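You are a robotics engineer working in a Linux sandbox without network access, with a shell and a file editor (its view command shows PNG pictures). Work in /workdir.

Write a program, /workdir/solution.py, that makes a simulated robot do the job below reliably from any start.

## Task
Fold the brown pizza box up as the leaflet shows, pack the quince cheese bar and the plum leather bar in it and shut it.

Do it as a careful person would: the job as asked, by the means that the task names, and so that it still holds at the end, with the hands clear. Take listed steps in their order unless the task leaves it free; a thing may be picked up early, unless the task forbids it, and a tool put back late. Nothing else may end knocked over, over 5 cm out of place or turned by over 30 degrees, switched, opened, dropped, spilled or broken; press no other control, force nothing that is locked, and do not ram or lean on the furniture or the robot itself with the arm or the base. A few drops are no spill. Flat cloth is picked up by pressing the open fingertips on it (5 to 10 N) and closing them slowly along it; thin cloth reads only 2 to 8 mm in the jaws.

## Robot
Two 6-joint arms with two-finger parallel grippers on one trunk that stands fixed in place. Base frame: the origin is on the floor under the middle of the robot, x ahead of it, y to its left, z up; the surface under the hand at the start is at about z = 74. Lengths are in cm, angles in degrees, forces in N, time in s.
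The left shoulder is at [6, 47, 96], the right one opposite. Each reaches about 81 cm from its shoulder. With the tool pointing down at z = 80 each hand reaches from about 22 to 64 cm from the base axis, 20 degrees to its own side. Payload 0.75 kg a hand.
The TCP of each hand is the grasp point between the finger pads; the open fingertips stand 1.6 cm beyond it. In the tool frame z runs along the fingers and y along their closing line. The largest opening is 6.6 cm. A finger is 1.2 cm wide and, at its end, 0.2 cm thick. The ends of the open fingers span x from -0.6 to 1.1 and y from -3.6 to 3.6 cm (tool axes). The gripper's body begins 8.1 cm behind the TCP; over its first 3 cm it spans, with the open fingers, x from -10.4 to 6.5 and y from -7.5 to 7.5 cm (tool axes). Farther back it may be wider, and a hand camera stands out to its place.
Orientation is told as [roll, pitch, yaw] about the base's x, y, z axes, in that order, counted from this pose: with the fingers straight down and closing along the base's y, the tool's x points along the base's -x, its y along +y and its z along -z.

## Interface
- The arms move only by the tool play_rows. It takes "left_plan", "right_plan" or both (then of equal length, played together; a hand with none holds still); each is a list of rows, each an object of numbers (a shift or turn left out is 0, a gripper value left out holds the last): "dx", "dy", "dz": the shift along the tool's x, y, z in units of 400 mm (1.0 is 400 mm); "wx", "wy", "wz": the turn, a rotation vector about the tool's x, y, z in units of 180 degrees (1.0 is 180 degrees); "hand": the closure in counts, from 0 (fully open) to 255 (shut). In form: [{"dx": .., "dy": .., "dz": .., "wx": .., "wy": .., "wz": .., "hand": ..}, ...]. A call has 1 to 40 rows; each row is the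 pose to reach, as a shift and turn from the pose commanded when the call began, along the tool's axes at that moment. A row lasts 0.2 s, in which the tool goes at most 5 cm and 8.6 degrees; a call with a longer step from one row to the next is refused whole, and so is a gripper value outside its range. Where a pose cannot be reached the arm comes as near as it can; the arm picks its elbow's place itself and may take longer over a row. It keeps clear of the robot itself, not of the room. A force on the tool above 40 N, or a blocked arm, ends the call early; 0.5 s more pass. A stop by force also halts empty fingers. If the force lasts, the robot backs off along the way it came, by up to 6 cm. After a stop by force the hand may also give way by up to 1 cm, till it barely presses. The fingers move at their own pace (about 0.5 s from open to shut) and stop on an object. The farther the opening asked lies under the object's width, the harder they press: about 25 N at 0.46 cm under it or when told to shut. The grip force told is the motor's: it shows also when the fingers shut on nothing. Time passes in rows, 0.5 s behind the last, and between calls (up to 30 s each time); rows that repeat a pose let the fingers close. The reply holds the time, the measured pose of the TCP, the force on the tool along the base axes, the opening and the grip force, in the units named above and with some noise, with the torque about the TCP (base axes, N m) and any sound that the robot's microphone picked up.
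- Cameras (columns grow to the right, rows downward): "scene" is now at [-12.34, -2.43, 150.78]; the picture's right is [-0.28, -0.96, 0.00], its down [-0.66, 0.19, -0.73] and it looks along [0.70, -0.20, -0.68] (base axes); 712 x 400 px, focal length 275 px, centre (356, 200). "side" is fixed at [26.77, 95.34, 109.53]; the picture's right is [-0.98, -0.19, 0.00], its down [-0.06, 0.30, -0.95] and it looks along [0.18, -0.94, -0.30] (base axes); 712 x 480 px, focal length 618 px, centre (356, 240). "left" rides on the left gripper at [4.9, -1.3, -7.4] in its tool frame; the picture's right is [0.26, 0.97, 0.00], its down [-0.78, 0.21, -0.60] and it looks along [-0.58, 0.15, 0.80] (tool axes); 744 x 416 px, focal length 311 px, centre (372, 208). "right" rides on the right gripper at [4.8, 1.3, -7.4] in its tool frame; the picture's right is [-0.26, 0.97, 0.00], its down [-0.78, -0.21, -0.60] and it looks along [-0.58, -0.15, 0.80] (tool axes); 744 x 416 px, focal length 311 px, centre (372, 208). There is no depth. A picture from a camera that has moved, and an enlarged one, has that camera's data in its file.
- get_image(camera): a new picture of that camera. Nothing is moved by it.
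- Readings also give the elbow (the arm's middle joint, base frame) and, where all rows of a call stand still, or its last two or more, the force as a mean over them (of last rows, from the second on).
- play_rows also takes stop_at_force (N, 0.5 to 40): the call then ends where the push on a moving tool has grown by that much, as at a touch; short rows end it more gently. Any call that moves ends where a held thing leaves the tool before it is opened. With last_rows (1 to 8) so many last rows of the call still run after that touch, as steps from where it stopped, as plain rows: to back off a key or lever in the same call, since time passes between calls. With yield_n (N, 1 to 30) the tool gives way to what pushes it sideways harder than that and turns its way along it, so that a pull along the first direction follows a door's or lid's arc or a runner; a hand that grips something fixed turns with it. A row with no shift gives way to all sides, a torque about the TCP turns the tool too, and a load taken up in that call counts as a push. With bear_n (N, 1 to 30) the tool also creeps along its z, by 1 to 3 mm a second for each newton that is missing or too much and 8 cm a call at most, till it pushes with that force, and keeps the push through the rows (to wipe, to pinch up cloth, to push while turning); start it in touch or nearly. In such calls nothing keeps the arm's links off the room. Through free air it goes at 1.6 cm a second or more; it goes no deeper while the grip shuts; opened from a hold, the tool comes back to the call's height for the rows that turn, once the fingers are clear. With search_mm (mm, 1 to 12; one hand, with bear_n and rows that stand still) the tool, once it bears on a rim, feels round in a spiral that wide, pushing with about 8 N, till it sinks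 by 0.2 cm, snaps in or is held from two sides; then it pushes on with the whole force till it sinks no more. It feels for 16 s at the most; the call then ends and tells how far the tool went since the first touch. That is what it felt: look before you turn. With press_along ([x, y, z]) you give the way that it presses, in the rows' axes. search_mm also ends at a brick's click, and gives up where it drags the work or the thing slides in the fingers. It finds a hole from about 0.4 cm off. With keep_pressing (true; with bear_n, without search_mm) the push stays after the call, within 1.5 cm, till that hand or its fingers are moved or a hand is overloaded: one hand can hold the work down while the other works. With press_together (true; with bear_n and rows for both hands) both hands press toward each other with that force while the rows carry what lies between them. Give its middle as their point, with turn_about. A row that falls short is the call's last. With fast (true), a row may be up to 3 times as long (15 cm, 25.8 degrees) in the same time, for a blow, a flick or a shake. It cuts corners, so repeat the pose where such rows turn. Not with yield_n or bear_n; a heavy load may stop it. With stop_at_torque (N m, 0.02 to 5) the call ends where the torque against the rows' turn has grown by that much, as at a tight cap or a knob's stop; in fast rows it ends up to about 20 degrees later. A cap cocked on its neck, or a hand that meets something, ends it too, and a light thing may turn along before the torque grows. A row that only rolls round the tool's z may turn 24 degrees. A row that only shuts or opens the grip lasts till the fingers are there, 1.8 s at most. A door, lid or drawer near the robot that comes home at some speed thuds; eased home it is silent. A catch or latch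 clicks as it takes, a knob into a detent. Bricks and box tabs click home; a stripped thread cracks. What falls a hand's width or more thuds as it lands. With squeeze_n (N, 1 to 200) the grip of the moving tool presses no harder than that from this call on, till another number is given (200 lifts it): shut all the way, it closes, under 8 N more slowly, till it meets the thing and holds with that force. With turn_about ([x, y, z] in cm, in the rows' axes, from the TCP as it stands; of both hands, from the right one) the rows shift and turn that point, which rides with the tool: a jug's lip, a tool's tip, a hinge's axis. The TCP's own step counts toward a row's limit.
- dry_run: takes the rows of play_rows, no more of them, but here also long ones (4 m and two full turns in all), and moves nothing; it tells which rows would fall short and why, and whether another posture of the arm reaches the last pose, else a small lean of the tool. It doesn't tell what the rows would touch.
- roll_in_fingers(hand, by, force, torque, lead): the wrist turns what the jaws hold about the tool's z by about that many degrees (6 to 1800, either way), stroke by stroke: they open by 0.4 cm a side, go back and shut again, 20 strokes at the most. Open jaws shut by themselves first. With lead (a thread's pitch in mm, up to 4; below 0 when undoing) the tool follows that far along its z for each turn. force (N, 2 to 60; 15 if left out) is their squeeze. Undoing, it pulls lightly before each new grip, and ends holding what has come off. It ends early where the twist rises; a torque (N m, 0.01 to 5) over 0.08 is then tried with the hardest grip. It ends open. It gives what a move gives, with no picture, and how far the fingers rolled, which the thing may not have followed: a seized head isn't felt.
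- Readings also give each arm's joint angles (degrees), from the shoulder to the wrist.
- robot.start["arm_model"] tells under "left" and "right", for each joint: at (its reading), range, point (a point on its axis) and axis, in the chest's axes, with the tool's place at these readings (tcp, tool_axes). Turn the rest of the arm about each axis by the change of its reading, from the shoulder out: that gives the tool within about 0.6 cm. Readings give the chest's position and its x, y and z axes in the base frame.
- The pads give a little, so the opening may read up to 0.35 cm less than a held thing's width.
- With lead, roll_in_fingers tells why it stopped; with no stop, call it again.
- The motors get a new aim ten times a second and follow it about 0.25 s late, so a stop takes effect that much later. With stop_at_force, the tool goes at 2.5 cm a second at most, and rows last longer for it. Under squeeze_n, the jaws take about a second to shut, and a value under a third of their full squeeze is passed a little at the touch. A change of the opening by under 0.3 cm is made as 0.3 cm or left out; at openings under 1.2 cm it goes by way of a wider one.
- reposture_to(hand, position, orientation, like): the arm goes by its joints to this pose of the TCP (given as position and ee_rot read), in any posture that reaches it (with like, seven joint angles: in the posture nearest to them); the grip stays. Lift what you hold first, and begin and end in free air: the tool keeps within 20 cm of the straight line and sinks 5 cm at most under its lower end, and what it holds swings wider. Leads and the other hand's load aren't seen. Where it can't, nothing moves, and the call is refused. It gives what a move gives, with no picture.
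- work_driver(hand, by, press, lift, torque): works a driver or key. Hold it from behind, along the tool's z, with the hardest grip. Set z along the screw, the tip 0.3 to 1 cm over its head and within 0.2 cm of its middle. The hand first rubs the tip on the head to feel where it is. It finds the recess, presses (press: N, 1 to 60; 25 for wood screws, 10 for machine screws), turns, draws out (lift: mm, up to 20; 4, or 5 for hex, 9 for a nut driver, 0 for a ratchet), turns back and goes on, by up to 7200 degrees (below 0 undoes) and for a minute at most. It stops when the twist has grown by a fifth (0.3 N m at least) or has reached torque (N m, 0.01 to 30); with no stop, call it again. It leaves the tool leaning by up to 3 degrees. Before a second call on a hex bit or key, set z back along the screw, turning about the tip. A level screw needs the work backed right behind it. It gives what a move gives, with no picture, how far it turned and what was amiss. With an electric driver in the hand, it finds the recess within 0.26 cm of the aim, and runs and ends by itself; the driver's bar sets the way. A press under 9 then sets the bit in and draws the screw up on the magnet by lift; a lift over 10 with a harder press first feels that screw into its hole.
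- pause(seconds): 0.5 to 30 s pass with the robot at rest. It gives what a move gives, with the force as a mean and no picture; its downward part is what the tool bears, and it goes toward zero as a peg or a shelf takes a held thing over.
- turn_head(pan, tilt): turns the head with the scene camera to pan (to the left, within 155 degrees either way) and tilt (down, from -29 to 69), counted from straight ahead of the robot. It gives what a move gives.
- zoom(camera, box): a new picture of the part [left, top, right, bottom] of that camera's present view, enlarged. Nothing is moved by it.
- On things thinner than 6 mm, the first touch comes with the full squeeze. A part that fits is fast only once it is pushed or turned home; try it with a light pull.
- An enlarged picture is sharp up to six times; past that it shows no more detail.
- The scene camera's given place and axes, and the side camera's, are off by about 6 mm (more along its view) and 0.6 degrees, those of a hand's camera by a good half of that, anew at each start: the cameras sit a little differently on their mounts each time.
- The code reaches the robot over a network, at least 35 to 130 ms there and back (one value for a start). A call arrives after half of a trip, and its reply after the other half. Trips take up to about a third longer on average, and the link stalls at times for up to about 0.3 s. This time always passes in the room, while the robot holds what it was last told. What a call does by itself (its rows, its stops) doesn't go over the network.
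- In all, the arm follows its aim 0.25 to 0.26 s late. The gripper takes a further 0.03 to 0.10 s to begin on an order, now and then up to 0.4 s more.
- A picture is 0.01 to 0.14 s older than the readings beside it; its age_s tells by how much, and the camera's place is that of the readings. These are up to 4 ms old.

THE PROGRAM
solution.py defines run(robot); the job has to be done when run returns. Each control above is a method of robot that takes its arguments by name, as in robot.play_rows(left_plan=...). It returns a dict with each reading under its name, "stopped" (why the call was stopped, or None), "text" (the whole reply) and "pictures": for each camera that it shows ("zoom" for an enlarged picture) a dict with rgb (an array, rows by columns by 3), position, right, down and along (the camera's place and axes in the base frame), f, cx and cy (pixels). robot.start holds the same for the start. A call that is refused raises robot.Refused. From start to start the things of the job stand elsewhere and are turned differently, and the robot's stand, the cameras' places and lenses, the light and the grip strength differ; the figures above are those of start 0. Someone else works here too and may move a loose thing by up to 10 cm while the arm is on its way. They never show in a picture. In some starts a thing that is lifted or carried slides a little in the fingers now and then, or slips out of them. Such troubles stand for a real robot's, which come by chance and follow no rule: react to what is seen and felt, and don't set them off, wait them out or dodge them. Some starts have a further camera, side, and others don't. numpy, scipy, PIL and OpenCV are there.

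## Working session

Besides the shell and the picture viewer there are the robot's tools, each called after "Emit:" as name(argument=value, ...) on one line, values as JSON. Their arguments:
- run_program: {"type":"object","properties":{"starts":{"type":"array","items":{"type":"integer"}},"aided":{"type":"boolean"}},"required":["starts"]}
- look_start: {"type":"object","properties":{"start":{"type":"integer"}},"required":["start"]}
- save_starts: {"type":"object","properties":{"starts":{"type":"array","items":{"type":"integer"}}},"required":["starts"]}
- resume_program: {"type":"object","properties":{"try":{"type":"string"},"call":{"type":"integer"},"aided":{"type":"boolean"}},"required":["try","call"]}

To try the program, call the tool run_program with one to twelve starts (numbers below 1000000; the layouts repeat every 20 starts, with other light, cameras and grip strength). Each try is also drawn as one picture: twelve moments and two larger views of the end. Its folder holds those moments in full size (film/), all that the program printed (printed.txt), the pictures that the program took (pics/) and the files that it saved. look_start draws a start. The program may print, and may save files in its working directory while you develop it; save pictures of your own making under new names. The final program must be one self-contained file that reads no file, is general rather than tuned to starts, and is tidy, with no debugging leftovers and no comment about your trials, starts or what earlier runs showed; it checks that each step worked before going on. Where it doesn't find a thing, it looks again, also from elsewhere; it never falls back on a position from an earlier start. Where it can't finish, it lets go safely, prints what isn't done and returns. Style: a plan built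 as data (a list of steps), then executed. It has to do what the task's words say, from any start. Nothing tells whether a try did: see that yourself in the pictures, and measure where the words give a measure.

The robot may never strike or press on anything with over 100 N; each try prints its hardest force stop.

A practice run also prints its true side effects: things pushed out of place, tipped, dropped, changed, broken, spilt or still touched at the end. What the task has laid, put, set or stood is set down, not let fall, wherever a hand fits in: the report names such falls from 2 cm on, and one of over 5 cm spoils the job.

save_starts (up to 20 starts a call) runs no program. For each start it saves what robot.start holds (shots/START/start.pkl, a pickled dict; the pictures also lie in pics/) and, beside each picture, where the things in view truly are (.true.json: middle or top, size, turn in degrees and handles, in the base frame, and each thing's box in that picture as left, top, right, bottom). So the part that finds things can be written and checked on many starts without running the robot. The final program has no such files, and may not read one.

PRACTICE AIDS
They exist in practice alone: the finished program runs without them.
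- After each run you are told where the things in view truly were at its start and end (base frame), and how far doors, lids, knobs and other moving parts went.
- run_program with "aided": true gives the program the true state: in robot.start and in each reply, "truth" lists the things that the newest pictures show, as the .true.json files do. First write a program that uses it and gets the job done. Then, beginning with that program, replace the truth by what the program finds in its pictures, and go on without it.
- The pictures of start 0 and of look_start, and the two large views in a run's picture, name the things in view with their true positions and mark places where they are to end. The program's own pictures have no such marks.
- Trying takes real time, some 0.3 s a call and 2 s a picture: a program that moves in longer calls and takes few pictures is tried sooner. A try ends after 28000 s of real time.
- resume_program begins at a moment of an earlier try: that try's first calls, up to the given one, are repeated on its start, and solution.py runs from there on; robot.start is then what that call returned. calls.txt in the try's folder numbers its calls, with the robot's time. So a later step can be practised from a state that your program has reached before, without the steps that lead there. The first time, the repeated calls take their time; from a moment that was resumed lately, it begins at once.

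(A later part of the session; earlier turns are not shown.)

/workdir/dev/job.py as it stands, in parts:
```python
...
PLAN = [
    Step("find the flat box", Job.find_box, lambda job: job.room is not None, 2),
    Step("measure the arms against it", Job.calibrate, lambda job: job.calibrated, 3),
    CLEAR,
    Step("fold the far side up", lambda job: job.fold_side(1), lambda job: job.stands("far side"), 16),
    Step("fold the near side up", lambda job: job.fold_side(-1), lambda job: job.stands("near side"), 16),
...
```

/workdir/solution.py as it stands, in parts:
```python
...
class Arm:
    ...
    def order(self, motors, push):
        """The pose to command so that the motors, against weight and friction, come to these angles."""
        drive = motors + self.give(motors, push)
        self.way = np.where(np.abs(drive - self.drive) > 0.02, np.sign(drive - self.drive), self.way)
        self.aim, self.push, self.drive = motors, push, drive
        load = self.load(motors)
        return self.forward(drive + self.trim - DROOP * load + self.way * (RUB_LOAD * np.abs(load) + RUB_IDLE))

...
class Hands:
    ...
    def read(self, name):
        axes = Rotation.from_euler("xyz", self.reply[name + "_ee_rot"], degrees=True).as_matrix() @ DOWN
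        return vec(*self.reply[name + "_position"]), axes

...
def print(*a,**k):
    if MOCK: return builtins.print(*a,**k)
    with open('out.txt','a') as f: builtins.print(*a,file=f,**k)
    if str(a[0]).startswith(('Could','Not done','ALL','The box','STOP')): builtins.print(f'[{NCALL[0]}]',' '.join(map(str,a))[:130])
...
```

```bash
cd /workdir
cat > dev/final.py <<'E'
"""Builds the clean solution.py from core + see + job."""
import ast, re, sys
DOC = '''"""Folds the brown pizza box up as its leaflet shows, packs the two bars in it and shuts it.

The head camera finds the flat blank and the bars, and the hands' cameras measure the arms' errors against the blank.
PLAN, at the end of the file, lists the steps in the leaflet's order. After each go at a step, a model of the box is
fitted to a new picture, and the step is repeated till it is seen to be done. Lengths are in cm, angles in degrees.
"""
'''
src = ''.join(open(f'/workdir/dev/{n}.py').read() for n in ('core', 'see', 'job'))
debug = re.compile(r'^\s*(show|note|note_look|note_seen|note_confirm|note_sight|note_fit|note_bar|mark)\(')
src = DOC + ''.join(l for l in src.splitlines(True) if not debug.match(l))
out = sys.argv[1] if len(sys.argv) > 1 else '/workdir/solution.py'
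open(out, 'w').write(src)
tree = ast.parse(src)
names = [n.id for n in ast.walk(tree) if isinstance(n, ast.Name) and isinstance(n.ctx, ast.Load)]
attrs = [n.attr for n in ast.walk(tree) if isinstance(n, ast.Attribute) and isinstance(n.ctx, ast.Load)]
for n in ast.walk(tree):
    if isinstance(n, ast.FunctionDef):
        if n.name not in names + attrs + ['run', '__init__']: print('unused def', n.name)
        loads = {m.id for m in ast.walk(n) if isinstance(m, ast.Name) and isinstance(m.ctx, ast.Load)} | {m.target.id for m in ast.walk(n) if isinstance(m, ast.AugAssign) and isinstance(m.target, ast.Name)}
        stores = {m.id for m in ast.walk(n) if isinstance(m, ast.Name) and isinstance(m.ctx, ast.Store)} | {a.arg for a in n.args.args}
        if stores - loads - {'_', 'self'}: print('unused in', n.name, stores - loads - {'_', 'self'})
    if isinstance(n, ast.Attribute) and isinstance(n.ctx, ast.Store) and n.attr not in attrs: print('unused attr', n.attr)
for n in tree.body:
    if isinstance(n, ast.Assign):
        for m in ast.walk(n):
            if isinstance(m, ast.Name) and isinstance(m.ctx, ast.Store) and m.id not in names: print('unused global', m.id)
    if isinstance(n, (ast.Import, ast.ImportFrom)):
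        for a in n.names:
            if (a.asname or a.name) not in names: print('unused import', a.name)
import builtins
defined = {n.name for n in ast.walk(tree) if isinstance(n, (ast.FunctionDef, ast.ClassDef))} | {n.id for n in ast.walk(tree) if isinstance(n, ast.Name) and isinstance(n.ctx, ast.Store)} | {n.arg for n in ast.walk(tree) if isinstance(n, ast.arg)} | {a.asname or a.name for n in ast.walk(tree) if isinstance(n, (ast.Import, ast.ImportFrom)) for a in n.names} | {n.name for n in ast.walk(tree) if isinstance(n, ast.ExceptHandler)} | set(dir(builtins))
print('undefined', set(names) - defined, len(src.splitlines()), 'lines')
E
python3 dev/final.py tmp/final.py; sed -n 1,520p dev/job.py
```

```text
unused in fit_mount {'q0'}
unused in confirm {'here'}
unused global _
undefined set() 1785 lines


# ---------------------------------------------------------------- moves on the card
WALL, TOP, INNER, EAR_WIDE = 5.82, 0.67, 5.56, 5.3
SIDE_AT, END_AT, EAR_AT = 8.15, 8.65, 8.32
JAWS = 2 * HALF_OPEN
TAPER, BACK = 0.088, 0.418
GUARD, GUARD_HIGH = 17.8, 83.0
BODY = np.array([(-10.8, 0, -12.6), (6.1, 0, -9.6), (1.1, 7.5, -9.7), (1.1, -7.5, -9.7), (-3.4, 7.5, -12.6), (-3.4, -7.5, -12.6)])
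OPEN, SHUT = 0.0, 255.0
STEEP = 55  # from this angle on, a side is pushed over by its top edge
OVER_BAR, OVER_WALL = 3.4, 8.2
# front wall, wall top, inner wall, fingertip's place on the inner wall, tilt, other fingertip's gap, push forward and down
ROLL = np.array([(0, 0, 14, 4.3, 48, 9, 0, 0), (20, 8, 27, 4.0, 48, 9, 0, 0), (50, 9, 26, 3.2, 48, 4, 0, 0), (75, 8, 22, 2.2, 44, 3, 0, 0),
                 (90, 10, 22, 1.6, 38, 2, 0, 0), (90, 35, 24, 1.6, 34, 1.3, 0.5, 1), (90, 62, 24, 1.6, 30, 0.6, 0.5, 2), (90, 84, 22, 1.6, 26, 0.3, 0, 4),
                 (90, 90, 30, 1.6, 22, 0.2, 0, 5), (90, 90, 45, 1.7, 18, 0.1, 0, 4), (90, 90, 58, 2.2, 12, 0.1, 0, 3), (90, 88, 66, 4.0, 6, 0, 0, 2)])
PARK = {"left": (vec(30, 38, 96), lean(-20, 0)), "right": (vec(30, -38, 96), lean(20, 0))}


def closure(width):
    return float(np.clip(255 * (1 - width / JAWS), 0, 255))


def tool(along, closing):
    """Tool axes from the way the fingers point and the line on which they close."""
    z = unit(along)
    y = unit(closing - z * (closing @ z))
    return np.stack([np.cross(y, z), y, z], 1)


def stroke_shape(length, start, goal, anchor, steepest):
    """Rows of (tilt, width, angle) for jaws that fold a flap while one fingertip stays inside its crease."""
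    def corner(angle):
        return vec(-length * cosd(angle) - 0.15 * sind(angle) - anchor, length * sind(angle) - 0.15 * cosd(angle) - 0.15)

    height, rows = max(corner(start)[1], 0.0), []
    for angle in np.arange(start, goal + 1.9, 2.0):
        edge = corner(angle)
        share = min(height / np.linalg.norm(edge), 1)
        tilt = max(0.0, np.degrees(np.arctan2(edge[1], -edge[0]) - np.arcsin(share)))
        if tilt > steepest or share > 0.95:
            break
        out, up = vec(-cosd(tilt), sind(tilt)), vec(sind(tilt), cosd(tilt))
        normal = vec(-sind(angle), -cosd(angle))
        by_edge = edge @ out - TAPER * (edge @ up)
        by_tip = (0.15 - vec(anchor, 0.15) @ normal) / max(out @ normal, 1e-3)
        rows.append((tilt, by_edge if angle - tilt < 85 else by_tip, angle))
    return np.array(rows)


def hull_of(way):
    """The outermost points of the gripper's body all along a way."""
    return np.concatenate([tip + BODY @ axes.T for tip, axes, *_ in way])


def guard_gaps(points):
    """How far points are ahead of the robot's own body."""
    return points[:, 0] + 0.4 * np.maximum(0, points[:, 2] - GUARD_HIGH) - GUARD


def bearing(force, lever=np.zeros(3)):
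    """The push of a fingertip that bears down, at a lever from the middle of the jaws."""
    return np.r_[-Z * force, np.cross(lever, -Z * force) / 100]


def stroke_stages(crease, inward, slant, length, start, goal, anchor, steepest, force, first=0.0):
    """One fingertip pins the card inside a crease while the jaws tilt and close, so that the other brings the flap over."""
    axis, upright = np.cross(Z, inward), tool(rot(inward, slant) @ -Z, inward)
    pin = crease + inward * anchor + Z * (CARD + 0.5 * abs(sind(slant)))
    shape = stroke_shape(length, start, goal, anchor, steepest)

    def pose(tilt, width, grip, up=0.0):
        lever = rot(axis, tilt) @ inward * width / 2
        return pin - lever + Z * up, rot(axis, tilt) @ upright, grip, bearing(0 if up else force * (1 - tilt / 170), lever)

    bite = closure(shape[0, 1] - 0.6)
    fold = [pose(t, shape[0, 1], bite) for t in np.arange(first, 0, 0.5)]
    fold += [pose(t, w, closure(w - 0.6 * min(1, (goal - a) / 30))) for t, w, a in shape]
    back = [(t, w) for t, w, _ in shape[:2:-3]]
    back += [(back[-1][0], w) for w in np.r_[np.linspace(back[-1][1], JAWS, 3)[1:], JAWS]]
    leave = [pose(t, w, closure(before))[:3] + (bearing(force / 2),) for (_, before), (t, w) in zip(back, back[1:])]
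    leave += [pose(back[-1][0], JAWS, OPEN, up) for up in (0.6, 7.0)]
    return ([pose(first, JAWS, OPEN, 0.7)], [pose(first, JAWS, OPEN, 0.3), pose(first, JAWS, OPEN, 0.05), pose(first, JAWS, OPEN)],
            [pose(first, shape[0, 1], bite)] * 4, fold + fold[-1:] * 2, leave)


def prise_stages(crease, inward, slant, tilt, goal=58):
    """Jaws take an ear by its edges, the inner fingertip in the slit beside it, and turn it up with its side."""
    axis, upright, low = np.cross(Z, inward), tool(rot(inward, slant) @ -Z, inward), Z * 0.5 * abs(sind(slant))
    bite = closure(EAR_WIDE - 0.7)

    def landing(high, grip, force=0.0):
        return crease - inward * 2.85 + low + Z * high, rot(axis, tilt) @ upright, grip, bearing(force)

    def turned(angle, grip, force, up=0.0):
        swing = rot(axis, angle)
        middle = crease + Z * CARD / 2 + swing @ (low - inward * (3.5 if grip == OPEN else 2.95) + Z * (up - CARD / 2))
        return middle, swing @ upright, grip, bearing(force, swing @ inward * min(2.6, angle / 4))

    return ([landing(1.0, OPEN)], [landing(0.4, OPEN), landing(0.15, OPEN), landing(0.15, OPEN, 7)], [landing(0.15, bite, 7)] * 6,
            [turned(a, bite, 8) for a in np.r_[0:goal:1.2, goal, goal]] + [turned(a, bite, 4) for a in np.arange(goal, 27, -3.0)],
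            [turned(28, OPEN, 0)] * 3 + [turned(25, OPEN, 0, up) for up in (0.3, 0.6, 1.0, 2.0, 4.0, 6.0)])


def edge_of(inward, angle):
    """Where the outer corner of a wall's top edge is, seen from the table under its crease."""
    return Z * CARD / 2 + (WALL * sind(angle) - CARD / 2 * cosd(angle)) * Z - (WALL * cosd(angle) + CARD / 2 * sind(angle)) * inward


def cam_pose(crease, inward, slant, angle, force=0.0, up=0.0):
    """Shut fingers, tilting inward, whose back bears on the top edge of a wall."""
    swing = rot(np.cross(Z, inward), np.interp(angle, (58, 125, 145), (0, 37, 49 - 0.3 * slant)))
    axes, deep = swing @ tool(rot(inward, slant) @ -Z, inward), np.interp(angle, (60, 105, 130), (3.0, 2.4, 3.0))
    lever = swing @ inward * (0.17 + BACK * deep) - axes[:, 2] * deep
    push = force * rot(np.cross(Z, inward), np.interp(angle, (95, 140), (0, 75))) @ inward
    return crease + edge_of(inward, angle) - lever + Z * up, axes, SHUT, np.r_[push, np.cross(lever, push) / 100]


def clamp_stages(corner, along, inward):
    """Jaws lay a folded ear flat against its side: one fingertip pushes it round, the other backs the side from outside."""
    axes = tool(along * 0.4 - Z, inward)

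    def pose(far, inner, outer, up=0.0):
        return corner + along * far + inward * (inner - outer) / 2 + Z * up, axes, closure(inner + outer)

    shut = [pose(2.9, 3.0, 0.6), pose(3.0, 2.4, 0.4), pose(3.1, 1.6, 0.3), pose(3.2, 0.9, 0.2), pose(3.2, 0.45, 0.15)]
    return ([pose(-3.0, 3.2, 1.2, 3.0)], [pose(-3.0, 3.2, 1.2), pose(2.7, 3.2, 1.2), pose(2.7, 3.2, 1.2)],
            shut + [shut[-1][:2] + (SHUT,)] * 4, [pose(3.0, inner, 0.2) for inner in (0.9, 1.6, 2.4, 3.2, 3.2)] + [pose(0.0, 3.2, 0.2), pose(-1.5, 3.2, 0.2), pose(-1.5, 3.2, 0.2, 3.0)])


def twist_stages(crease, axis, flat, start):
    """Jaws pinch a standing ear from above and turn it about its crease."""
    def pose(angle, grip, up=0.0):
        out = rot(axis, angle) @ flat
        return crease + out * 3.7 + Z * up, tool(-Z, np.cross(axis, out)), grip

    ajar = closure(2.5)
    return ([pose(start, OPEN, 3)], [pose(start, OPEN)] + [pose(start, SHUT)] * 4,
            [pose(a, SHUT) for a in np.r_[start:150:5, 150, 150]],
            [pose(a, SHUT) for a in range(150, 89, -7)] + [pose(90, ajar)] * 3 + [pose(90, ajar, 3.5)])


def carry_stages(source, target, tilt, cant, clear):
    """Jaws take a bar by its long sides and set it down elsewhere; places are (x, y, yaw, height of what it lies on)."""
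    def pose(place, high, grip):
        return vec(place[0], place[1], TABLE + high), rot(Z, place[2]) @ rot(X, cant) @ lean(0, tilt), grip

    low, ajar, far = 0.35 + 0.5 * sind(tilt) + 2.3 * abs(sind(cant)), closure(BAR_WIDE + 0.9), np.linalg.norm((target - source)[:2])
    before = source + np.r_[(target - source)[:2], wrap(target[2] - source[2]), 0] * max(0, 1 - 18 / max(far, 1))
    level = OVER_BAR if far > 18 else clear
    return ([pose(source, 10, OPEN), pose(source, max(clear, 5), OPEN)], [pose(source, source[3] + low, OPEN)] + [pose(source, source[3] + low, SHUT)] * 6,
            [pose(source, level, SHUT), pose(before, level, SHUT)], [pose(before, clear, SHUT), pose(target, clear, SHUT)],
            [pose(target, target[3] + low - 0.15, SHUT)] * 2, [pose(target, target[3] + low + 0.1, grip) for grip in (SHUT, ajar, ajar, ajar)] + [pose(target, 10, ajar)])


def nudge_stages(source, slide, axes):
    """Fingertips rest lightly on a bar and slide it."""
    top, ajar, force = np.r_[source[:2], TABLE + BAR_HIGH + 0.3], closure(2.5), bearing(4)
    return ([(top + Z, axes, ajar)], [(top, axes, ajar), (top, axes, ajar, force)],
            [(top + slide, axes, ajar, force)], [(top + slide + Z * up, axes, ajar) for up in (0.3, 2, 7)])


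# ---------------------------------------------------------------- the job
# Where the box has to lie (x, y, yaw) for the arms to reach each fold, and how far off it may be.
STATIONS = {"far side": (vec(32.5, 2, 4), vec(2.6, 3, 4)), "far side, over": (vec(33, 2, 4), vec(1.8, 3, 4)),
            "near side": (vec(38.7, -4.6, 8), vec(1.9, 2.6, 4)), "near side, over": (vec(39.2, -5.4, 7), vec(1.3, 2.2, 5)),
            "ears": (vec(35, 1, 0), vec(1.8, 3, 3.5)), "walls": (vec(35, 1, 0), vec(3, 4, 4.5)),
            "near wing": (vec(38, -14.5, -4), vec(2, 2.5, 4)), "lid": (vec(35.5, -12, 6.5), vec(2, 3, 3.5))}
WORK_AREA = np.array([(15, -29), (52.5, -29), (52.5, 60), (15, 60)])
ROLL_LANE = np.array([(27, -40), (43.5, -40), (43.5, 0), (27, 0)])
HANDY, RIDGE_AT = vec(42, -32), 37.5
OTHER = {"left": "right", "right": "left"}
SEATS = {QUINCE: 2.8, PLUM: -2.8}


class Job:
    """What is known of the box and the bars, and the moves that fold and pack them."""

    def __init__(self, robot):
        self.hands = Hands(robot)
        self.pose, self.bars = None, {}
        self.angles, self.last_seen = dict.fromkeys(PANELS, 0.0), dict.fromkeys(PANELS, 0.0)
        self.scene, self.scene_error, self.table, self.room = None, np.zeros(6), None, None
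        self.unsure, self.goes = set(), Counter()
        self.calibrated = self.locked = self.raised = self.troubled = False

    def at(self, u, v, z=0.0):
        origin, axes = frame(self.pose)
        return origin + axes @ vec(u, v, z)

    def way(self, u, v, z=0.0):
        return rot(Z, self.pose[2]) @ vec(u, v, z)

    def expect(self, angles):
        """Notes the angles at which a move should leave some panels; the next look measures them anew."""
        self.angles.update(angles)
        self.unsure.update(angles)

    def earlier(self, what):
        """How often this was tried before."""
        self.goes[what] += 1
        return self.goes[what] - 1

    # ------------------------------------------------------------ getting about
    def ease(self, name, stages):
        """How far the arm stays from its joints' limits, a straight wrist, the robot's body and what stands on the table."""
        arm, way = self.hands.arms[name], [pose for stage in stages for pose in stage]
        joints = [arm.inverse(tip - axes @ TIP, axes) for tip, axes, *_ in way]
        if any(q is None for q in joints) or np.abs(np.diff(joints, axis=0)).max(initial=0) > 120:
            return -99
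        body = hull_of(way)
        tcp, axes = arm.forward(arm.motors_for(joints[guard_gaps(body).argmin() // len(BODY)]))
        own = min(10 * guard_gaps(hull_of([(tcp + axes @ TIP, axes)])).min(),
                  *(min(margin(q), q[4] + 0.01 * (180 - abs(q[5]))) for q in joints))
        return own - 60 if own < 4 else min(own, 5 * on_map(self.room, body - 0.2 * (body[:, 2:] - TABLE) * X).min())

    def either(self, name, stages):
        """The stages with the hand one way round or the other, whichever is easier."""
        turned = [[(tip, axes @ rot(Z, 180), *rest) for tip, axes, *rest in stage] for stage in stages]
        return max(stages, turned, key=lambda s: self.ease(name, s))

    def travel(self, clear=9.0, **goals):
        """Takes hands up, across and down to poses (tip, axes, closure)."""
        h, top = self.hands, TABLE + clear
        low = {name: h.straight(name, [(h.goal(name)[0] * (1, 1, 0) + Z * top, None, None)])
               for name in goals if h.goal(name)[0][2] < top - 0.5}
        if low:
            h.play(low)
        for name in goals:
            if h.arms[name].lost:
                h.reposture(name, *h.goal(name))
        h.swing(**{name: (tip + Z * max(0, top - tip[2]), axes, grip) for name, (tip, axes, grip, *_) in goals.items()})
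        low = {name: h.straight(name, [goal], pace=2.5) for name, goal in goals.items() if goal[0][2] < top}
        if low:
            h.play(low)

    def approach(self, name, stages, within=0.08, held=False):
        """Takes a hand to the first of the stages, the easier way round, and gives the others."""
        above, *rest = self.either(name, stages)
        self.travel(**{name: above[0]})
        self.hands.settle(name, within=within)
        if not held:
            self.confirm()
        return rest

    def park(self, *names):
        away = [name for name in names or PARK if np.linalg.norm(self.hands.goal(name)[0] - PARK[name][0]) > 1]
        if away:
            self.travel(**{name: PARK[name] + (OPEN,) for name in away})

    def back_off(self):
        """After a mishap: opens the jaws where they are and draws the hands out along their fingers."""
        h, self.troubled = self.hands, True
        for name in sorted(h.arms, key=lambda name: h.arms[name].push.any()):
            tip, axes = h.tip(name)
            ajar = closure(h.opening(name) + 1.5)
            if tip[2] < TABLE + 15:
                with suppress(Failed, h.robot.Refused):
                    h.move(name, *[(tip, axes, ajar)] * 3, (tip - axes[:, 2] * 4 + Z, axes, ajar), pace=1.0)

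    # ------------------------------------------------------------ looking
    def zoom(self, points, border):
        """An enlarged picture from the head that holds these points."""
        around = (points[:, None] + border * np.array([X, -X, Y, -Y])).reshape(-1, 3)
        pixels, size = project(self.scene, around), vec(*self.scene["rgb"].shape[1::-1])
        half = size * min(0.5, (np.ptp(pixels, axis=0) / size).max() / 2)
        middle = np.clip((pixels.min(0) + pixels.max(0)) / 2, half, size - half)
        reply = self.hands.call("zoom", camera="scene", box=np.r_[middle - half, middle + half].astype(int).tolist())
        return shifted(reply["pictures"]["zoom"], self.scene_error)

    def zoom_on_box(self, border=3.0):
        return self.zoom(np.concatenate(panel_outlines(self.pose, self.angles) + panel_outlines(self.pose, {})), border)

    def look(self):
        """Measures the box's pose and folds; where they don't fit the picture, it looks wider and doubts every fold."""
        for border, swing in ((3, 14), (3, 6), (14, 45), (3, 6), (3, 6)):
            view, before = self.zoom_on_box(border), self.pose
            note_look(self, view)
            guesses = [self.angles, self.last_seen] if self.troubled else [self.angles]
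            self.pose, angles, misfit = measure_box(view, self.pose, guesses, self.unsure, range(-swing, swing + 1, 2))
            note_seen(self, angles, misfit)
            if border < 10 and misfit < 0.02 and apart(self.pose, before) < 3:
                self.angles, self.last_seen, self.unsure = angles, dict(angles), set()
                return
            if border > 10:
                self.unsure.update(part for part in PANELS if part.split()[-1] in RANGES)
        raise Failed("the box does not look as it should")

    def confirm(self):
        """Makes sure that the box still lies where a hand is about to touch it."""
        view = self.zoom_on_box()
        here, _, stayed = fit_box(view, self.pose, self.angles, (4, 3))
        there, _, moved = fit_box(view, Evidence(view).locate(self.pose, self.angles, range(-15, 16, 3)), self.angles, (10, 5, 3))
        note_confirm(self, view, here, stayed, there, moved)
        if moved > max(40, 1.15 * stayed + 10) and apart(there, self.pose) > 1.2:
            raise Failed("the box has been moved")

    def find_box(self):
        h = self.hands
        for name in PARK:
            h.reposture(name, *PARK[name])
        for pan, tilt in ((8, 56), (8, 45), (35, 50), (-20, 50)):
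            h.call("turn_head", pan=pan, tilt=tilt)
            self.scene = h.picture("scene")
            self.pose, score = search_blank(self.scene)
            if score > 0.4:
                return self.survey()
        raise Failed("no flat box is in sight")

    def survey(self):
        """Finds the bars and maps the table around them and the box."""
        view = self.find_bars()
        known = [oblong(place, BAR_LONG + 1, BAR_WIDE + 1) for place in self.bars.values() if place is not None]
        self.table, self.room = map_table(view, known + panel_outlines(self.pose, self.angles))

    def find_bars(self):
        view = shifted(self.hands.picture("scene"), self.scene_error)
        for name in BAR_HUES:
            place, score = search_bar(view, name, vec(45, -10), 36, 0.4)
            self.bars[name] = place if score > 0.3 else None
            note_bar(self, name, place, score)
        return view

    def bar(self, name):
        """Where a bar lies; if the head does not see it, the right hand's camera looks from above."""
        for x, y in product((36, 50, 27), (-12, -30)):
            if self.bars[name] is None:
                over = self.either("right", [[(vec(x, y, TABLE + 18), lean(60, 15), OPEN)]])
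                if self.ease("right", over) > 5:
                    self.travel(clear=18, right=over[0][0])
                    place, score = search_bar(self.hands.picture("right"), name, vec(x, y), 20, 0.3)
                    self.bars[name] = place if score > 0.4 else None
        if self.bars[name] is None:
            raise Failed(f"the {name} is not in sight")
        return self.bars[name]

    def viewpoints(self, name, count):
        """Poses from which a hand's camera sees much of the blank, with the joints set as differently as the work will set them."""
        arm, chance, poses = self.hands.arms[name], np.random.default_rng(self.earlier("viewpoints")), []
        rim = rim_points(placements(self.pose, {}), silhouette(self.scene, placements(self.pose, {}))[0])
        for k in range(8000):
            tip = vec(chance.uniform(24, 50), chance.uniform(-20, 20) + self.pose[1] / 2 - 6 * arm.side, TABLE + chance.uniform(6, 11))
            axes = lean(arm.side * chance.uniform(30, 100), chance.uniform(0, 45), chance.uniform(-100, 100))
            view, body = mounted(arm.mount, tip - axes @ TIP, axes), hull_of([(tip, axes)])
            seen = in_view(view, rim, 30) & (np.linalg.norm(rim - view["position"], axis=1) < 32)
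            if seen.mean() > 0.4 - k / 40000 and body[:, 0].min() > 22 and body[:, 2].min() > TABLE + 5:
                if self.ease(name, [[(tip, axes)]]) > 16 and on_map(self.room, tip[None])[0] > 8:
                    poses.append((tip, axes, OPEN))
            if len(poses) == count:
                return sorted(poses, key=lambda pose: arm.motors_at(*pose[:2])[5])
        raise Failed(f"the {name} hand cannot look at the box")

    def calibrate(self):
        """Measures the arms' joint errors and the cameras' places against the flat blank."""
        h, sights, mounts = self.hands, [], {}
        self.park()
        self.scene_error = np.zeros(6)
        self.pose = search_blank(h.picture("scene"))[0]
        self.pose = self.pose + fit_outline(self.zoom_on_box(), self.pose, {}, [0.6] * 6, (3, 3, 5), (25, 15, 8, 4, 4))[0][6:]
        self.align_scene()
        for name, arm in h.arms.items():
            pictures = []
            for pose in self.viewpoints(name, 10):
                h.swing(**{name: pose})
                view = h.picture(name)
                pictures.append(view)
                x, info, count = fit_outline(view, self.pose, {}, (2, 2, 2, 5, 5, 5), [1e-3] * 3, (60, 60, 40, 40, 25, 15, 8, 5, 4, 4))
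                spread = np.linalg.inv(info[:6, :6]) + np.diag([0.05] * 3 + [0.1] * 3) ** 2
                note_sight(self, name, x, count, spread)
                if count > 60:
                    sights.append((name, h.motors(name), shifted(view, x), np.linalg.cholesky(np.linalg.inv(spread)).T))
            mounts[name] = fit_mount(arm.mount, pictures)
            self.park(name)
            self.confirm()
        self.pose, misses = fit_arms(h.arms, sights, mounts, self.pose)
        note_fit(self, sights, mounts, misses)
        agreed = Counter(sight[0] for sight, miss in zip(sights, misses) if np.linalg.norm(miss[:3]) < 0.5)
        if min(agreed[name] for name in h.arms) < 6:
            raise Failed("the hands' pictures do not agree")
        self.align_scene()
        self.survey()
        self.calibrated = True

    def align_scene(self):
        """Corrects the head camera's place so that it shows the flat blank at its pose."""
        self.scene_error = np.zeros(6)
        self.scene_error = fit_outline(self.zoom_on_box(), self.pose, {}, [0.8] * 6, [1e-3] * 3, (25, 15, 8, 4, 4))[0][:6]

    # ------------------------------------------------------------ holding and shifting the box
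    def pad(self, name, u, v, pose=None, tilt=30):
        """The pose of open fingers that rest on the flat card."""
        pose = self.pose if pose is None else pose
        origin, axes = frame(pose)
        return origin + axes @ vec(u, v, CARD + 0.5 * sind(tilt)), lean(pose[2] + 90 * self.hands.arms[name].side, tilt)

    def hold(self, force, **pads):
        h = self.hands
        self.travel(**{name: (tip + Z * 1.2, axes, OPEN) for name, (tip, axes) in pads.items()})
        h.settle(*pads, within=0.15, rounds=2)
        self.confirm()
        h.play({name: h.straight(name, [(tip, axes, OPEN), (tip, axes, OPEN, bearing(force))], pace=0.5)
                for name, (tip, axes) in pads.items()})

    def steady(self, name, force=12.0):
        """Holds the blank down at that hand's end."""
        self.hold(force, **{name: self.pad(name, 0, 18 if name == "left" else -16)})

    def lift(self, *names):
        h = self.hands
        h.play({name: h.straight(name, [(h.tip(name)[0] + Z * up, None, None) for up in (0.3, 3.0)]) for name in names})

    def drag(self, target):
        """Slides the blank under both hands' fingertips."""
        h, start, force = self.hands, self.pose, 6.0
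        target = start + (target - start) * min(1.0, 40 / (abs(target[2] - start[2]) + 1e-6))
        choices = {"left": [(0, 18), (4, 18), (0, 12), (4, 12), (4, 25), (-4, 12), (8, 12)],
                   "right": [(0, -12), (4, -12), (0, -17), (4, -17), (0, -6), (4, -6), (-4, -12), (-4, -17), (8, -6)]}
        if self.angles["front wall"] > 25:
            choices = {"left": [(0, 2), (0, 12)]}

        def ease(name, spot):
            pads = [self.pad(name, *spot, pose) for pose in (start, target)]
            return min(15, self.ease(name, [pads, [(tip + Z * 9, axes) for tip, axes in pads]]))

        spots = {name: max(spots, key=lambda spot: ease(name, spot)) for name, spots in choices.items()}
        spots = {name: spot for name, spot in spots.items() if ease(name, spot) > 3}
        if not spots:
            raise Failed("the box is out of reach")
        ways = {name: [self.pad(name, *spot)] for name, spot in spots.items()}
        self.hold(force, **{name: way[0] for name, way in ways.items()})
        n = int(max(np.linalg.norm((target - start)[:2]), abs(target[2] - start[2]) / 3) / 0.7) + 1
        for t in np.arange(1, n + 1) / n:
            for name, way in ways.items():
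                tip, axes = self.pad(name, *spots[name], start + (target - start) * t)
                way.append((tip, axes, OPEN, bearing(force) + np.r_[unit(tip - way[-1][0]) * force * 0.5, 0, 0, 0]))
        self.pose = target
        h.play({name: h.straight(name, way[1:] + way[-1:]) for name, way in ways.items()})
        show(h, "dragged", *spots)
        self.lift(*spots)

    def on_front(self, width=0.0, lean_out=0.0, force=0.0, pitch=0.0, up=0.0):
        """The right hand's pose astride the rolled front wall, with the box pitched about its front edge."""
        swing, flip = rot(self.way(1, 0), pitch), np.sign(self.hands.goal("right")[1][:, 1] @ self.way(0, 1))
        tip = self.at(0, -END_AT, up) + swing @ self.way(0, 0.33, 2.2)
        return tip, swing @ rot(self.way(1, 0), lean_out) @ tool(-Z, self.way(0, flip)), closure(width), bearing(force)

    def take_front(self):
        h, tip = self.hands, self.at(0, 0.33 - END_AT, 2.2)
        down, = self.approach("right", [[(tip + Z * up, tool(-Z, self.way(0, 1)), closure(3.5))] for up in (6, 0)], 0.15)
        h.move("right", *down, *[self.on_front()] * 4, pace=2, squeeze_n=200)
        show(h, "taken", "right")
        if not 0.6 < h.opening("right") < 1.3:
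            raise Failed("the front wall is not between the fingers")

    def leave_front(self, up=7.0):
        self.hands.move("right", *[self.on_front(3.0)] * 3, self.on_front(3.0, up=up))

    def shift(self, target):
        """Takes the box by its front wall and slides it."""
        self.take_front()
        start, way = self.pose, []
        n = int(max(np.linalg.norm((target - start)[:2]), abs(target[2] - start[2]) / 2.5) / 1.2) + 2
        for t in np.arange(n + 1) / n:
            self.pose = start + (target - start) * t
            way.append(self.on_front(pitch=3, up=0.5))
        self.hands.move("right", *way, *[self.on_front(force=3)] * 2, spin=2.5)
        self.leave_front()

    def bring(self, station):
        """Moves the box to a station unless it lies there; after a mishap, nearer to the station's middle."""
        (target, leeway), share = STATIONS[station], 0.4 if self.troubled else 1.0
        self.troubled = False
        for _ in range(5):
            if (np.abs(self.pose - target) < leeway * share).all():
                return
            (self.shift if self.locked else self.drag)(target)
            self.park()
            self.look()
            share = 1.0
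        raise Failed("the box does not follow the hands")

    # ------------------------------------------------------------ the sides and their ears
    def stroke(self, name, stages, squeeze):
        h = self.hands
        press, bite, fold, leave = self.approach(name, stages)
        h.move(name, *press, pace=0.3)
        h.move(name, *bite, squeeze_n=squeeze)
        show(h, "bite", name)
        h.move(name, *fold, spin=3)
        show(h, "fold", name)
        h.move(name, *leave, jolts=1)

    def prise(self, name, crease, inward, slant):
        h = self.hands
        for _ in range(3):
            tilt = (-1.5, -2.4, -0.7)[self.earlier((name, "prise")) % 3]
            press, bite, fold, leave = self.approach(name, prise_stages(crease, inward, slant, tilt))
            h.move(name, *press, pace=0.3)
            h.move(name, *bite, squeeze_n=20)
            show(h, "bite", name)
            if h.opening(name) > EAR_WIDE - 0.23:
                try:
                    return h.move(name, *fold, spin=3, jolts=2)
                finally:
                    show(h, "fold", name)
                    h.move(name, *leave, jolts=1)
            h.move(name, press[1], press[1], press[0])

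    def crush(self, name, crease, inward, slant, start, goal):
        """Takes a side so far over that it springs back to upright."""
        h, flip = self.hands, np.eye(3)

        def pose(angle, force=0.0, up=0.0):
            tip, axes, *rest = cam_pose(crease, inward, slant, angle, force, up)
            return tip, axes @ flip, *rest

        def reached():
            tip, axes = h.tip(name)
            normal = unit(axes[:, 1] * np.sign(axes[:, 1] @ inward) + BACK * axes[:, 2])
            return min(range(100, 175), key=lambda a: abs((crease + edge_of(inward, a) - tip) @ normal - 0.16))
```

```bash
cd /workdir; sed -n 520,866p dev/job.py
```

```text
            return min(range(100, 175), key=lambda a: abs((crease + edge_of(inward, a) - tip) @ normal - 0.16))

        over = [pose(start - 11)] + [pose(a, (a - start) / 12) for a in np.arange(start, 138, 4.0)]
        over, = self.approach(name, [[pose(start - 11, 0, 4)], over], 0.3)
        flip = pose(start - 11)[1].T @ over[0][1]
        h.move(name, *over, pace=1.0)
        with suppress(Failed):
            for go in range(3):
                extra = 0.0
                if go and reached() < goal:
                    h.move(name, pose(122, 3), pose(136, 5), pace=1.0)
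                while reached() < goal and extra < 22 and h.force(name) < 35.5:
                    extra += np.clip(min((36 - h.force(name)) / 4, (goal - reached()) / 2.2), 0.7, 3)
                    h.move(name, *[pose(min(goal + 1, 138 + extra), 6 + extra)] * 2)
        show(h, f"crushed {extra:.0f} a{reached()} t{np.degrees(np.arctan2(-h.tip(name)[1][:, 2] @ inward, -h.tip(name)[1][2, 2])):.0f}", name)
        h.move(name, *[pose(a, (a - 85) / 20) for a in range(reached(), 84, -6)], pose(80), pose(80, 0, 4))

    def fold_side(self, sign):
        """One go at a side: the first lifts it off the table, the next ones bend it further and further over."""
        part, name = SIDES[sign] + "side", "left" if sign > 0 else "right"
        self.bring(part if self.angles[part] < STEEP else part + ", over")
        start, inward = self.angles[part], self.way(-sign, 0)
        if start < 12:
            self.expect({part: 25})
            self.hold(16, **{OTHER[name]: self.pad(OTHER[name], 3 * sign, -3, tilt=40)})
            self.prise(name, self.at(sign * SIDE_AT, sign * 10.6), inward, 14 if sign > 0 else 20)
            self.lift(OTHER[name])
        elif start < STEEP:
            # The head sees the far side face on from 30 to 50 degrees; a stroke bears too low a guess, but not too high a one.
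            least = start - 2 if sign < 0 or start > 52 else min(start, 35)
            anchor = min(JAWS - (WALL * cosd(least) + (0.15 - TAPER * WALL) * sind(least)) - 0.6, 5.2)
            start = min(start, least + 5)
            self.expect({part: start + 16})
            self.stroke(name, stroke_stages(self.at(sign * SIDE_AT, sign * 6.3), inward, 6 if sign > 0 else 20, WALL, start, 152, anchor, 52, 12), 6)
        else:
            self.expect({part: 87, **{SIDES[sign] + ear: -15 for ear in ENDS.values()}})
            self.steady(OTHER[name])
            self.crush(name, self.at(sign * SIDE_AT, sign * 4), inward, 10 if sign > 0 else 20, start, 150.5 + 1.5 * sign + min(self.earlier(part), 2))
            self.lift(OTHER[name])

    def stands(self, part):
        """A side has to be pushed over at least once; the more often it was, the less is asked of it."""
        return self.goes[part] > 0 and self.angles[part] >= SIDE_DONE[part] - 2 * (self.goes[part] - 1)

    def fold_ears(self, end):
        """One go at both ears of an end: the first turns them in, the next lays them flat against their sides."""
        h, name = self.hands, "left" if end > 0 else "right"
        self.bring("ears")
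        self.steady(OTHER[name])
        for sign in (-1, 1):
            part = SIDES[sign] + ENDS[end]
            start = self.angles[part]
            if start < 55:
                self.expect({part: 77})
                pinch, fold, leave = self.approach(name, twist_stages(self.at(sign * SIDE_AT, end * EAR_AT, 4.3), Z * sign * end, self.way(0, end), max(start, -12)), 0.2)
                h.move(name, *pinch, pace=2, squeeze_n=25)
                h.move(name, *fold)
                show(h, "twisted", name)
                h.move(name, *leave, spin=7.5)
            elif start < EAR_DONE:
                self.expect({part: 93})
                push, shut, leave = self.approach(name, clamp_stages(self.at(sign * SIDE_AT, end * EAR_AT, 3.8), self.way(0, -end), self.way(-sign, 0)), 0.15)
                h.move(name, *push, pace=1.0, squeeze_n=15)
                h.move(name, *shut)
                show(h, "clamped", name)
                h.move(name, *leave, pace=1.2)
        self.lift(OTHER[name])

    # ------------------------------------------------------------ the front wall
    def lift_inner_wall(self):
        """Bends the inner wall's end off the table, so that a fingertip gets under it later."""
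        self.bring("walls")
        first, goal = (-2.6, -3.4, -1.8)[self.earlier("inner wall") % 3], 60 - 1.4 * max(0, self.angles["inner wall"])
        self.expect({"inner wall": 14})
        self.stroke("right", stroke_stages(self.at(0, -END_AT - WALL - TOP), self.way(0, 1), 0, INNER, 0, goal, 0.3, 45, 13, first), 9)

    def roll_way(self):
        """Jaws that roll the front wall over: one fingertip pushes the inner wall round, the other backs the front wall."""
        upright = tool(-Z, self.way(0, 1))

        def pose(tip, tilt, width, push=(0, 0)):
            axes = rot(self.way(1, 0), tilt) @ upright
            lever, force = axes[:, 1] * width / 2, self.way(0, *push)
            return self.at(0, tip[0] - END_AT, tip[1] + CARD / 2) - lever, axes, closure(width), np.r_[force, np.cross(lever, force) / 100]

        def heading(angle):
            return vec(-cosd(angle), sind(angle))

        way = [pose(vec(-13.5, 0.3), 48, 0), pose(vec(-11.2, 0.4), 48, 0)]
        for t in np.arange(0.2, len(ROLL) - 0.99, 0.2):
            wall, top, inner, along, tilt, gap, forward, down = (np.interp(t, np.arange(len(ROLL)), column) for column in ROLL.T)
            slope = wall + top + inner
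            tip = WALL * heading(wall) + TOP * heading(wall + top) + along * heading(slope) + CARD / 2 * heading(slope - 90)
            span = (tip[0] + CARD / 2 + gap) / cosd(tilt)
            way.append(pose(tip, tilt, np.clip(span, 0, JAWS * np.clip(t - 2, 0, 1)), (forward, -down)))
        if self.angles["front wall"] > 25:
            way[:32] = [pose(vec(v, 8.4), 48, JAWS) for v in np.linspace(-9.0, 3.6, 14)] + [pose(vec(2.8, 7.6), 38, 4.4), way[31]]
        return way[:1], way[1:-15], way[-15:]

    def rock_wall(self, home):
        """Pinches the rolled wall and rocks the jaws: one way they lift the tabs over the base, the other way they drag them into the slots."""
        h = self.hands
        h.move("right", *[self.on_front(width, -4, up=-0.7) for width in (2.4, 1.8, 1.2, 0, 0, 0)], pace=0.5)
        show(h, "pinched", "right")
        for force in (10, 14, 20):
            h.move("right", *[self.on_front(0, lean_out, up=-0.7) for lean_out in (8, 8, 3)], spin=2)
            for lean_out in (-3, -9):
                if not home():
                    h.move("right", *[self.on_front(0, lean_out, force * (h.opening("right") < 1.15), up=-0.7)] * 2, spin=2)
                    show(h, f"rock {lean_out}", "right")
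            if home():
                break
        h.move("right", self.on_front(0, 0, 4 * home(), up=-0.7), spin=2)

    def press_ridge(self, home):
        """The right hand slides the box to where both hands fit and keeps the rolled wall shut; the left fingertips press on its top."""
        self.pose = np.r_[RIDGE_AT, self.pose[1:]]
        h, (middle, upright, *_) = self.hands, self.on_front(up=-0.5)
        slanted = tool(self.way(0.33, -0.21, -1), self.way(1, 0))

        def leaning(width):
            return middle, rot(self.way(0, 1), 14) @ upright, closure(width)

        def pose(force, back=0.0, aside=0.0):
            return self.at(-6.6, 0.55 - END_AT + aside, 6.5 - force / 60) - slanted[:, 2] * back, slanted, SHUT, bearing(force)

        h.move("right", self.on_front(up=-0.5), *[self.on_front(1.8, up=-0.5)] * 3, leaning(1.8), *[leaning(0.95)] * 4, pace=1)
        show(h, "beside", "right")
        away, above, press = self.either("left", [[pose(0, 3, 14)], [pose(0, 3), pose(0, 1.3)], [pose(force) for force in range(0, 31, 6)]])
        self.travel(left=away[0])
        h.move("left", *above, pace=2)
        h.settle("left")
        for step in press:
            if not home():
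                h.move("left", step, step, pace=0.5)
                show(h, "ridge", "left", "right")
        h.move("left", press[0], *above[::-1], *away, pace=2)
        self.park("left")
        h.move("right", *[leaning(1.8)] * 3, self.on_front(1.8, up=-0.7), pace=1)
        show(h, "pressed", "right")

    def fold_front(self):
        h, clicks = self.hands, self.hands.clicks

        def home():
            return h.clicks - clicks >= 2

        self.bring("ears")
        self.hold(15, left=self.pad("left", 0, 2))
        rise, tuck = self.approach("right", self.roll_way(), 0.15)
        self.expect({"front wall": 50, "wall top": 40, "inner wall": 30})
        h.move("right", *rise, pace=1.2, spin=3, squeeze_n=200)
        show(h, "risen", "right")
        self.lift("left")
        self.park("left")
        h.move("right", *tuck, pace=1.2, spin=3)
        show(h, "tucked", "right")
        for seat in (self.rock_wall, self.press_ridge, self.rock_wall):
            if not self.locked:
                seat(home)
                self.locked = home()
        if self.locked:
            self.expect({"front wall": 90, "wall top": 80, "inner wall": 101})
        self.leave_front()

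    # ------------------------------------------------------------ the back wall and the lid's rim
    def raise_back(self):
        """Lifts the lid by its flap till the back wall stands, and lays it back, where it stays a little off the table."""
        h = self.hands

        def pose(slope, back=0.0, width=0.0):
            along = self.way(0, cosd(max(slope, 35)), sind(max(slope, 35)))
            tip = self.at(0, END_AT + 22.1 * cosd(slope), 22.1 * sind(slope) + CARD / 2) + along * (2.3 + back)
            return tip, tool(-along, np.cross(self.way(1, 0), along)), closure(width)

        self.bring("walls")
        self.take_front()
        h.move("right", *[self.on_front(pitch=max(0.0, 12 - 0.55 * self.angles["back wall"]))] * 2, spin=4)
        self.expect({"back wall": 10, "lid": 0, "lid flap": 8})
        take, up, down, leave = self.approach("left", [
            [pose(13, 8, JAWS)], [pose(13, 0, JAWS)] + [pose(13)] * 5, [pose(slope) for slope in range(16, 95, 4)],
            [pose(slope) for slope in range(90, 1, -4)], [pose(14)] + [pose(14, 0, 4)] * 4 + [pose(14, 7, 4)]], 0.3, held=True)
        h.move("left", *take, squeeze_n=8)
        show(h, "on flap", "left")
        h.move("right", self.on_front(), self.on_front(force=8), spin=4)
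        if not 0.15 < h.opening("left") < 0.6:
            raise Failed("the flap is not between the fingers")
        h.move("left", *up, pace=2)
        show(h, "back up", "left")
        self.raised = h.opening("left") > 0.15
        h.move("left", *down, pace=2)
        h.move("left", *leave)
        self.leave_front()

    def fold_rim(self, sign):
        """Folds a wing (sign 1 or -1) or the flap (0): a finger goes under it, the other hand holds the lid, the finger goes round."""
        h, part = self.hands, SIDES[sign] + "lid wing" if sign else "lid flap"
        self.bring("near wing" if sign < 0 else "lid")
        crease, out = (self.at(7.7 * sign, 26.4, CARD / 2), self.way(sign, 0)) if sign else (self.at(0, 30.65, CARD / 2), self.way(0, 1))
        axes = lean(self.pose[2] - 90, 45, -90 * sign if sign else 180)

        def pose(angle, force=0.0, back=0.0, up=0.0, width=0.0):
            lever, radius = self.way(0, 1, -1) * width * 0.354, np.interp(angle, (10, 60), (4.3 if sign else 3.4, 3.6))
            push = force * (Z * cosd(angle + 9) - out * sind(angle + 9))
            tip = crease + radius * (out * cosd(angle) + Z * sind(angle)) + self.way(0, back, up)
            return tip - lever, axes, closure(width), np.r_[push, np.cross(lever, push) / 100]

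        wide, goal = JAWS * abs(sign), min(172, (167 if sign else 138) + 5 * (self.angles[part] > 45))
        self.take_front()
        h.move("right", self.on_front(pitch=max(0.0, (14 - self.angles["back wall"]) * 0.55)), spin=2)
        self.expect({part: 92 if sign else 74})
        self.travel(clear=12, left=pose(15, back=6, width=wide))
        h.settle("left", within=0.15, rounds=2)
        h.move("left", pose(15, width=wide), pace=1.5, squeeze_n=8)
        show(h, "under", "left")
        h.move("right", self.on_front(), spin=2)
        self.leave_front()
        pin = [(self.at(-1.3 * sign, END_AT + 13 * cosd(slope), 0.5 + 13 * sind(slope)), lean(self.pose[2] + 90, 28), closure(5))
               for slope in (25, 12, 0)]
        self.travel(clear=12, right=pin[0])
        h.move("right", *pin[1:], pin[2] + (bearing(18),), pace=0.8)
        h.move("left", *[pose(a, 2.5, width=wide) for a in range(17, 81, 7)],
               *[pose(a, 3.0, width=wide * max(0, (104 - a) / 24)) for a in range(80, 129, 6)])
        show(h, "at 128", "left", "right")
        with suppress(Failed):
            h.settle("left", within=0.4, rounds=2)
            h.move("left", *[pose(a, 3.0 + max(0, a - 150) / 6) for a in np.r_[128:goal:6, goal, goal]])
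            if h.force("left") < 18:
                h.settle("left", within=0.5, rounds=1)
        show(h, "over", "left")
        h.arms["left"].trim = np.zeros(6)
        h.move("left", *[pose(a, (a - 60) / 30) for a in np.r_[goal:59:-12]], pose(60, 0, 5, 2), pose(60, 0, 7, 8))
        h.move("right", *pin[::-1], pace=1.5)
        self.goes[part] += 1

    def wing_folded(self, part):
        """From 55 degrees on the head sees a wing against the lid and may miss its edge; then it is folded over three times."""
        return self.angles[part] >= (84 if self.goes[part] < 3 else 55)

    # ------------------------------------------------------------ the bars
    def carry_way(self, source, target, clear, wanted=15):
        """The first of the right hand's ways to take a bar from one place to another that is easy enough, else the easiest; and its ease."""
        on_card, best = drawn(panel_outlines(self.pose, self.angles)), (None, -999)
        cants, tilts = ((0, 12, -12), (0, 12, 24, 36)) if clear < WALL else ((0,), (0, 12, 24))
        for cant, tilt, a, b in product(cants, tilts, (0, 180), (0, 180)):
            ends = [np.r_[place[:2], place[2] + turned, CARD * on_map(on_card, place[None])[0]] for place, turned in ((source, a), (target, b))]
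            way = self.either("right", carry_stages(*ends, tilt, cant, clear))
            best = max(best, (way, self.ease("right", way)), key=lambda choice: choice[1])
            if best[1] > wanted:
                break
        return best

    def holds_bar(self):
        return abs(self.hands.opening("right") - BAR_WIDE) < 0.4

    def carry(self, name, target, clear):
        """Takes a bar to a place; from above it, the hand's camera first checks that it is still where it was seen."""
        h, wanted = self.hands, 15 + 6 * self.earlier((name, "grip"))
        for _ in range(3):
            (above, *_), _ = self.carry_way(self.bar(name), target, clear, wanted)
            self.travel(right=above[1])
            h.settle("right", within=0.15)
            place, score = search_bar(h.picture("right"), name, self.bar(name), 11, 0.2)
            note_bar(self, name, place, score)
            if score < 0.4:
                raise Failed(f"the {name} is not where it was")
            if np.linalg.norm((place - self.bar(name))[:2]) < 1.2 and abs(wrap(2 * (place - self.bar(name))[2])) < 20:
                break
            self.bars[name] = place
        (above, take, lift, across, lower, leave), _ = self.carry_way(self.bar(name), target, clear, wanted)
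        h.move("right", above[1], *take, pace=1.2, squeeze_n=6)
        self.goes[name, "grip"] = 0
        for leg, pace in ((lift, 2.5), (across, 2.0), (lower, 1.0)):
            show(h, "carry", "right")
            if not self.holds_bar():
                raise Failed(f"the {name} is not between the fingers")
            try:
                h.move("right", *leg, pace=pace)
            except Failed:
                if self.holds_bar() and leg is not lower:
                    h.move("right", *lift[::-1], take[-1], pace=1.5)
                raise
        show(h, "put", "right")
        h.move("right", *leave, pace=1.5, jolts=1)

    def room_needed(self):
        """How far each cell of the map is from where the box will lie or slide."""
        poses = [self.pose + (STATIONS["walls"][0] - self.pose) * t for t in np.linspace(0, 1, 9)]
        swept = drawn([outline for pose in poses for outline in panel_outlines(pose, self.angles)])
        return np.minimum(distance_to(swept) - 3, distance_to(drawn([WORK_AREA] if self.locked else [WORK_AREA, ROLL_LANE])))

    def in_the_way(self):
        free = self.room_needed()
        return [name for name in BAR_HUES if free[drawn([oblong(self.bar(name), BAR_LONG, BAR_WIDE)])].min() <= 0]

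    def is_clear(self):
        self.find_bars()
        return not self.in_the_way()

    def within_reach(self, place):
        return self.carry_way(place, STATIONS["lid"][0] + (2.8, 0, 90), OVER_WALL)[1] > 6

    def nudge(self, name, others):
        """Slides a bar that the jaws cannot take, under the fingertips, to where they can."""
        h, source = self.hands, self.bar(name)
        free = (distance_to(drawn(others + panel_outlines(self.pose, self.angles))) > 1) & (distance_to(~self.table) > 1)
        toward = unit(np.r_[HANDY - source[:2], 0])
        for far, aside in product((6, 10, 14), (0, -35, 35, -70, 70)):
            slide = rot(Z, aside) @ toward * far
            if on_map(free, oblong(source + slide, BAR_LONG, BAR_WIDE)).all() and self.carry_way(source + slide, source + slide, OVER_BAR)[1] > 12:
                ways = [nudge_stages(source, slide, lean(azimuth, tilt)) for tilt in (15, 30, 45) for azimuth in range(0, 360, 20)]
                above, press, pull, leave = max(ways, key=lambda way: min(12, self.ease("right", way)))
                self.travel(right=above[0])
                h.settle("right")
                h.move("right", *press, pace=0.4)
                return h.move("right", *pull, *leave, pace=0.8)
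        raise Failed(f"the {name} is out of reach")

    def set_aside(self, name):
        """Moves a bar to the nearest free place on the table from which it can be packed."""
        source, others = self.bar(name), [oblong(self.bar(other), BAR_LONG, BAR_WIDE) for other in BAR_HUES if other != name]
        if self.carry_way(source, source, OVER_BAR)[1] < 6:
            return self.nudge(name, others)
        free = (self.room_needed() > 0.5) & (distance_to(~self.table) > 2.5) & (distance_to(drawn(others)) > 3) & (self.room > 5)
        places = [vec(*place) for place in product(range(30, 64, 2), range(-45, -8), (0, 90))]
        places = [place for place in places if on_map(free, np.r_[oblong(place, BAR_LONG, BAR_WIDE), oblong(place, 3, BAR_WIDE)]).all()]
        for place in sorted(places, key=lambda place: np.linalg.norm(place[:2] - source[:2]) + 0.3 * np.linalg.norm(place[:2] - (35, -35)))[:120:3]:
            if self.carry_way(place, place, OVER_BAR)[1] > 15 and self.within_reach(place) and self.carry_way(source, place, OVER_BAR)[1] > 5:
                return self.carry(name, place, OVER_BAR)
        raise Failed(f"there is no free place for the {name}")

    def clear_away(self):
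        self.set_aside(max(self.in_the_way(), key=lambda name: self.bar(name)[0]))

    def pack(self, name):
        self.bring("lid")
        if self.within_reach(self.bar(name)):
            self.carry(name, np.r_[self.at(SEATS[name], 0.3)[:2], self.pose[2] + 90], OVER_WALL)
        else:
            self.set_aside(name)

    def packed(self, name):
        self.find_bars()
        origin, axes = frame(self.pose)
        return (np.abs((oblong(self.bar(name), BAR_LONG, BAR_WIDE) - origin[:2]) @ axes[:2, :2]) < (7.6, 7.6)).all()

    # ------------------------------------------------------------ the lid
```

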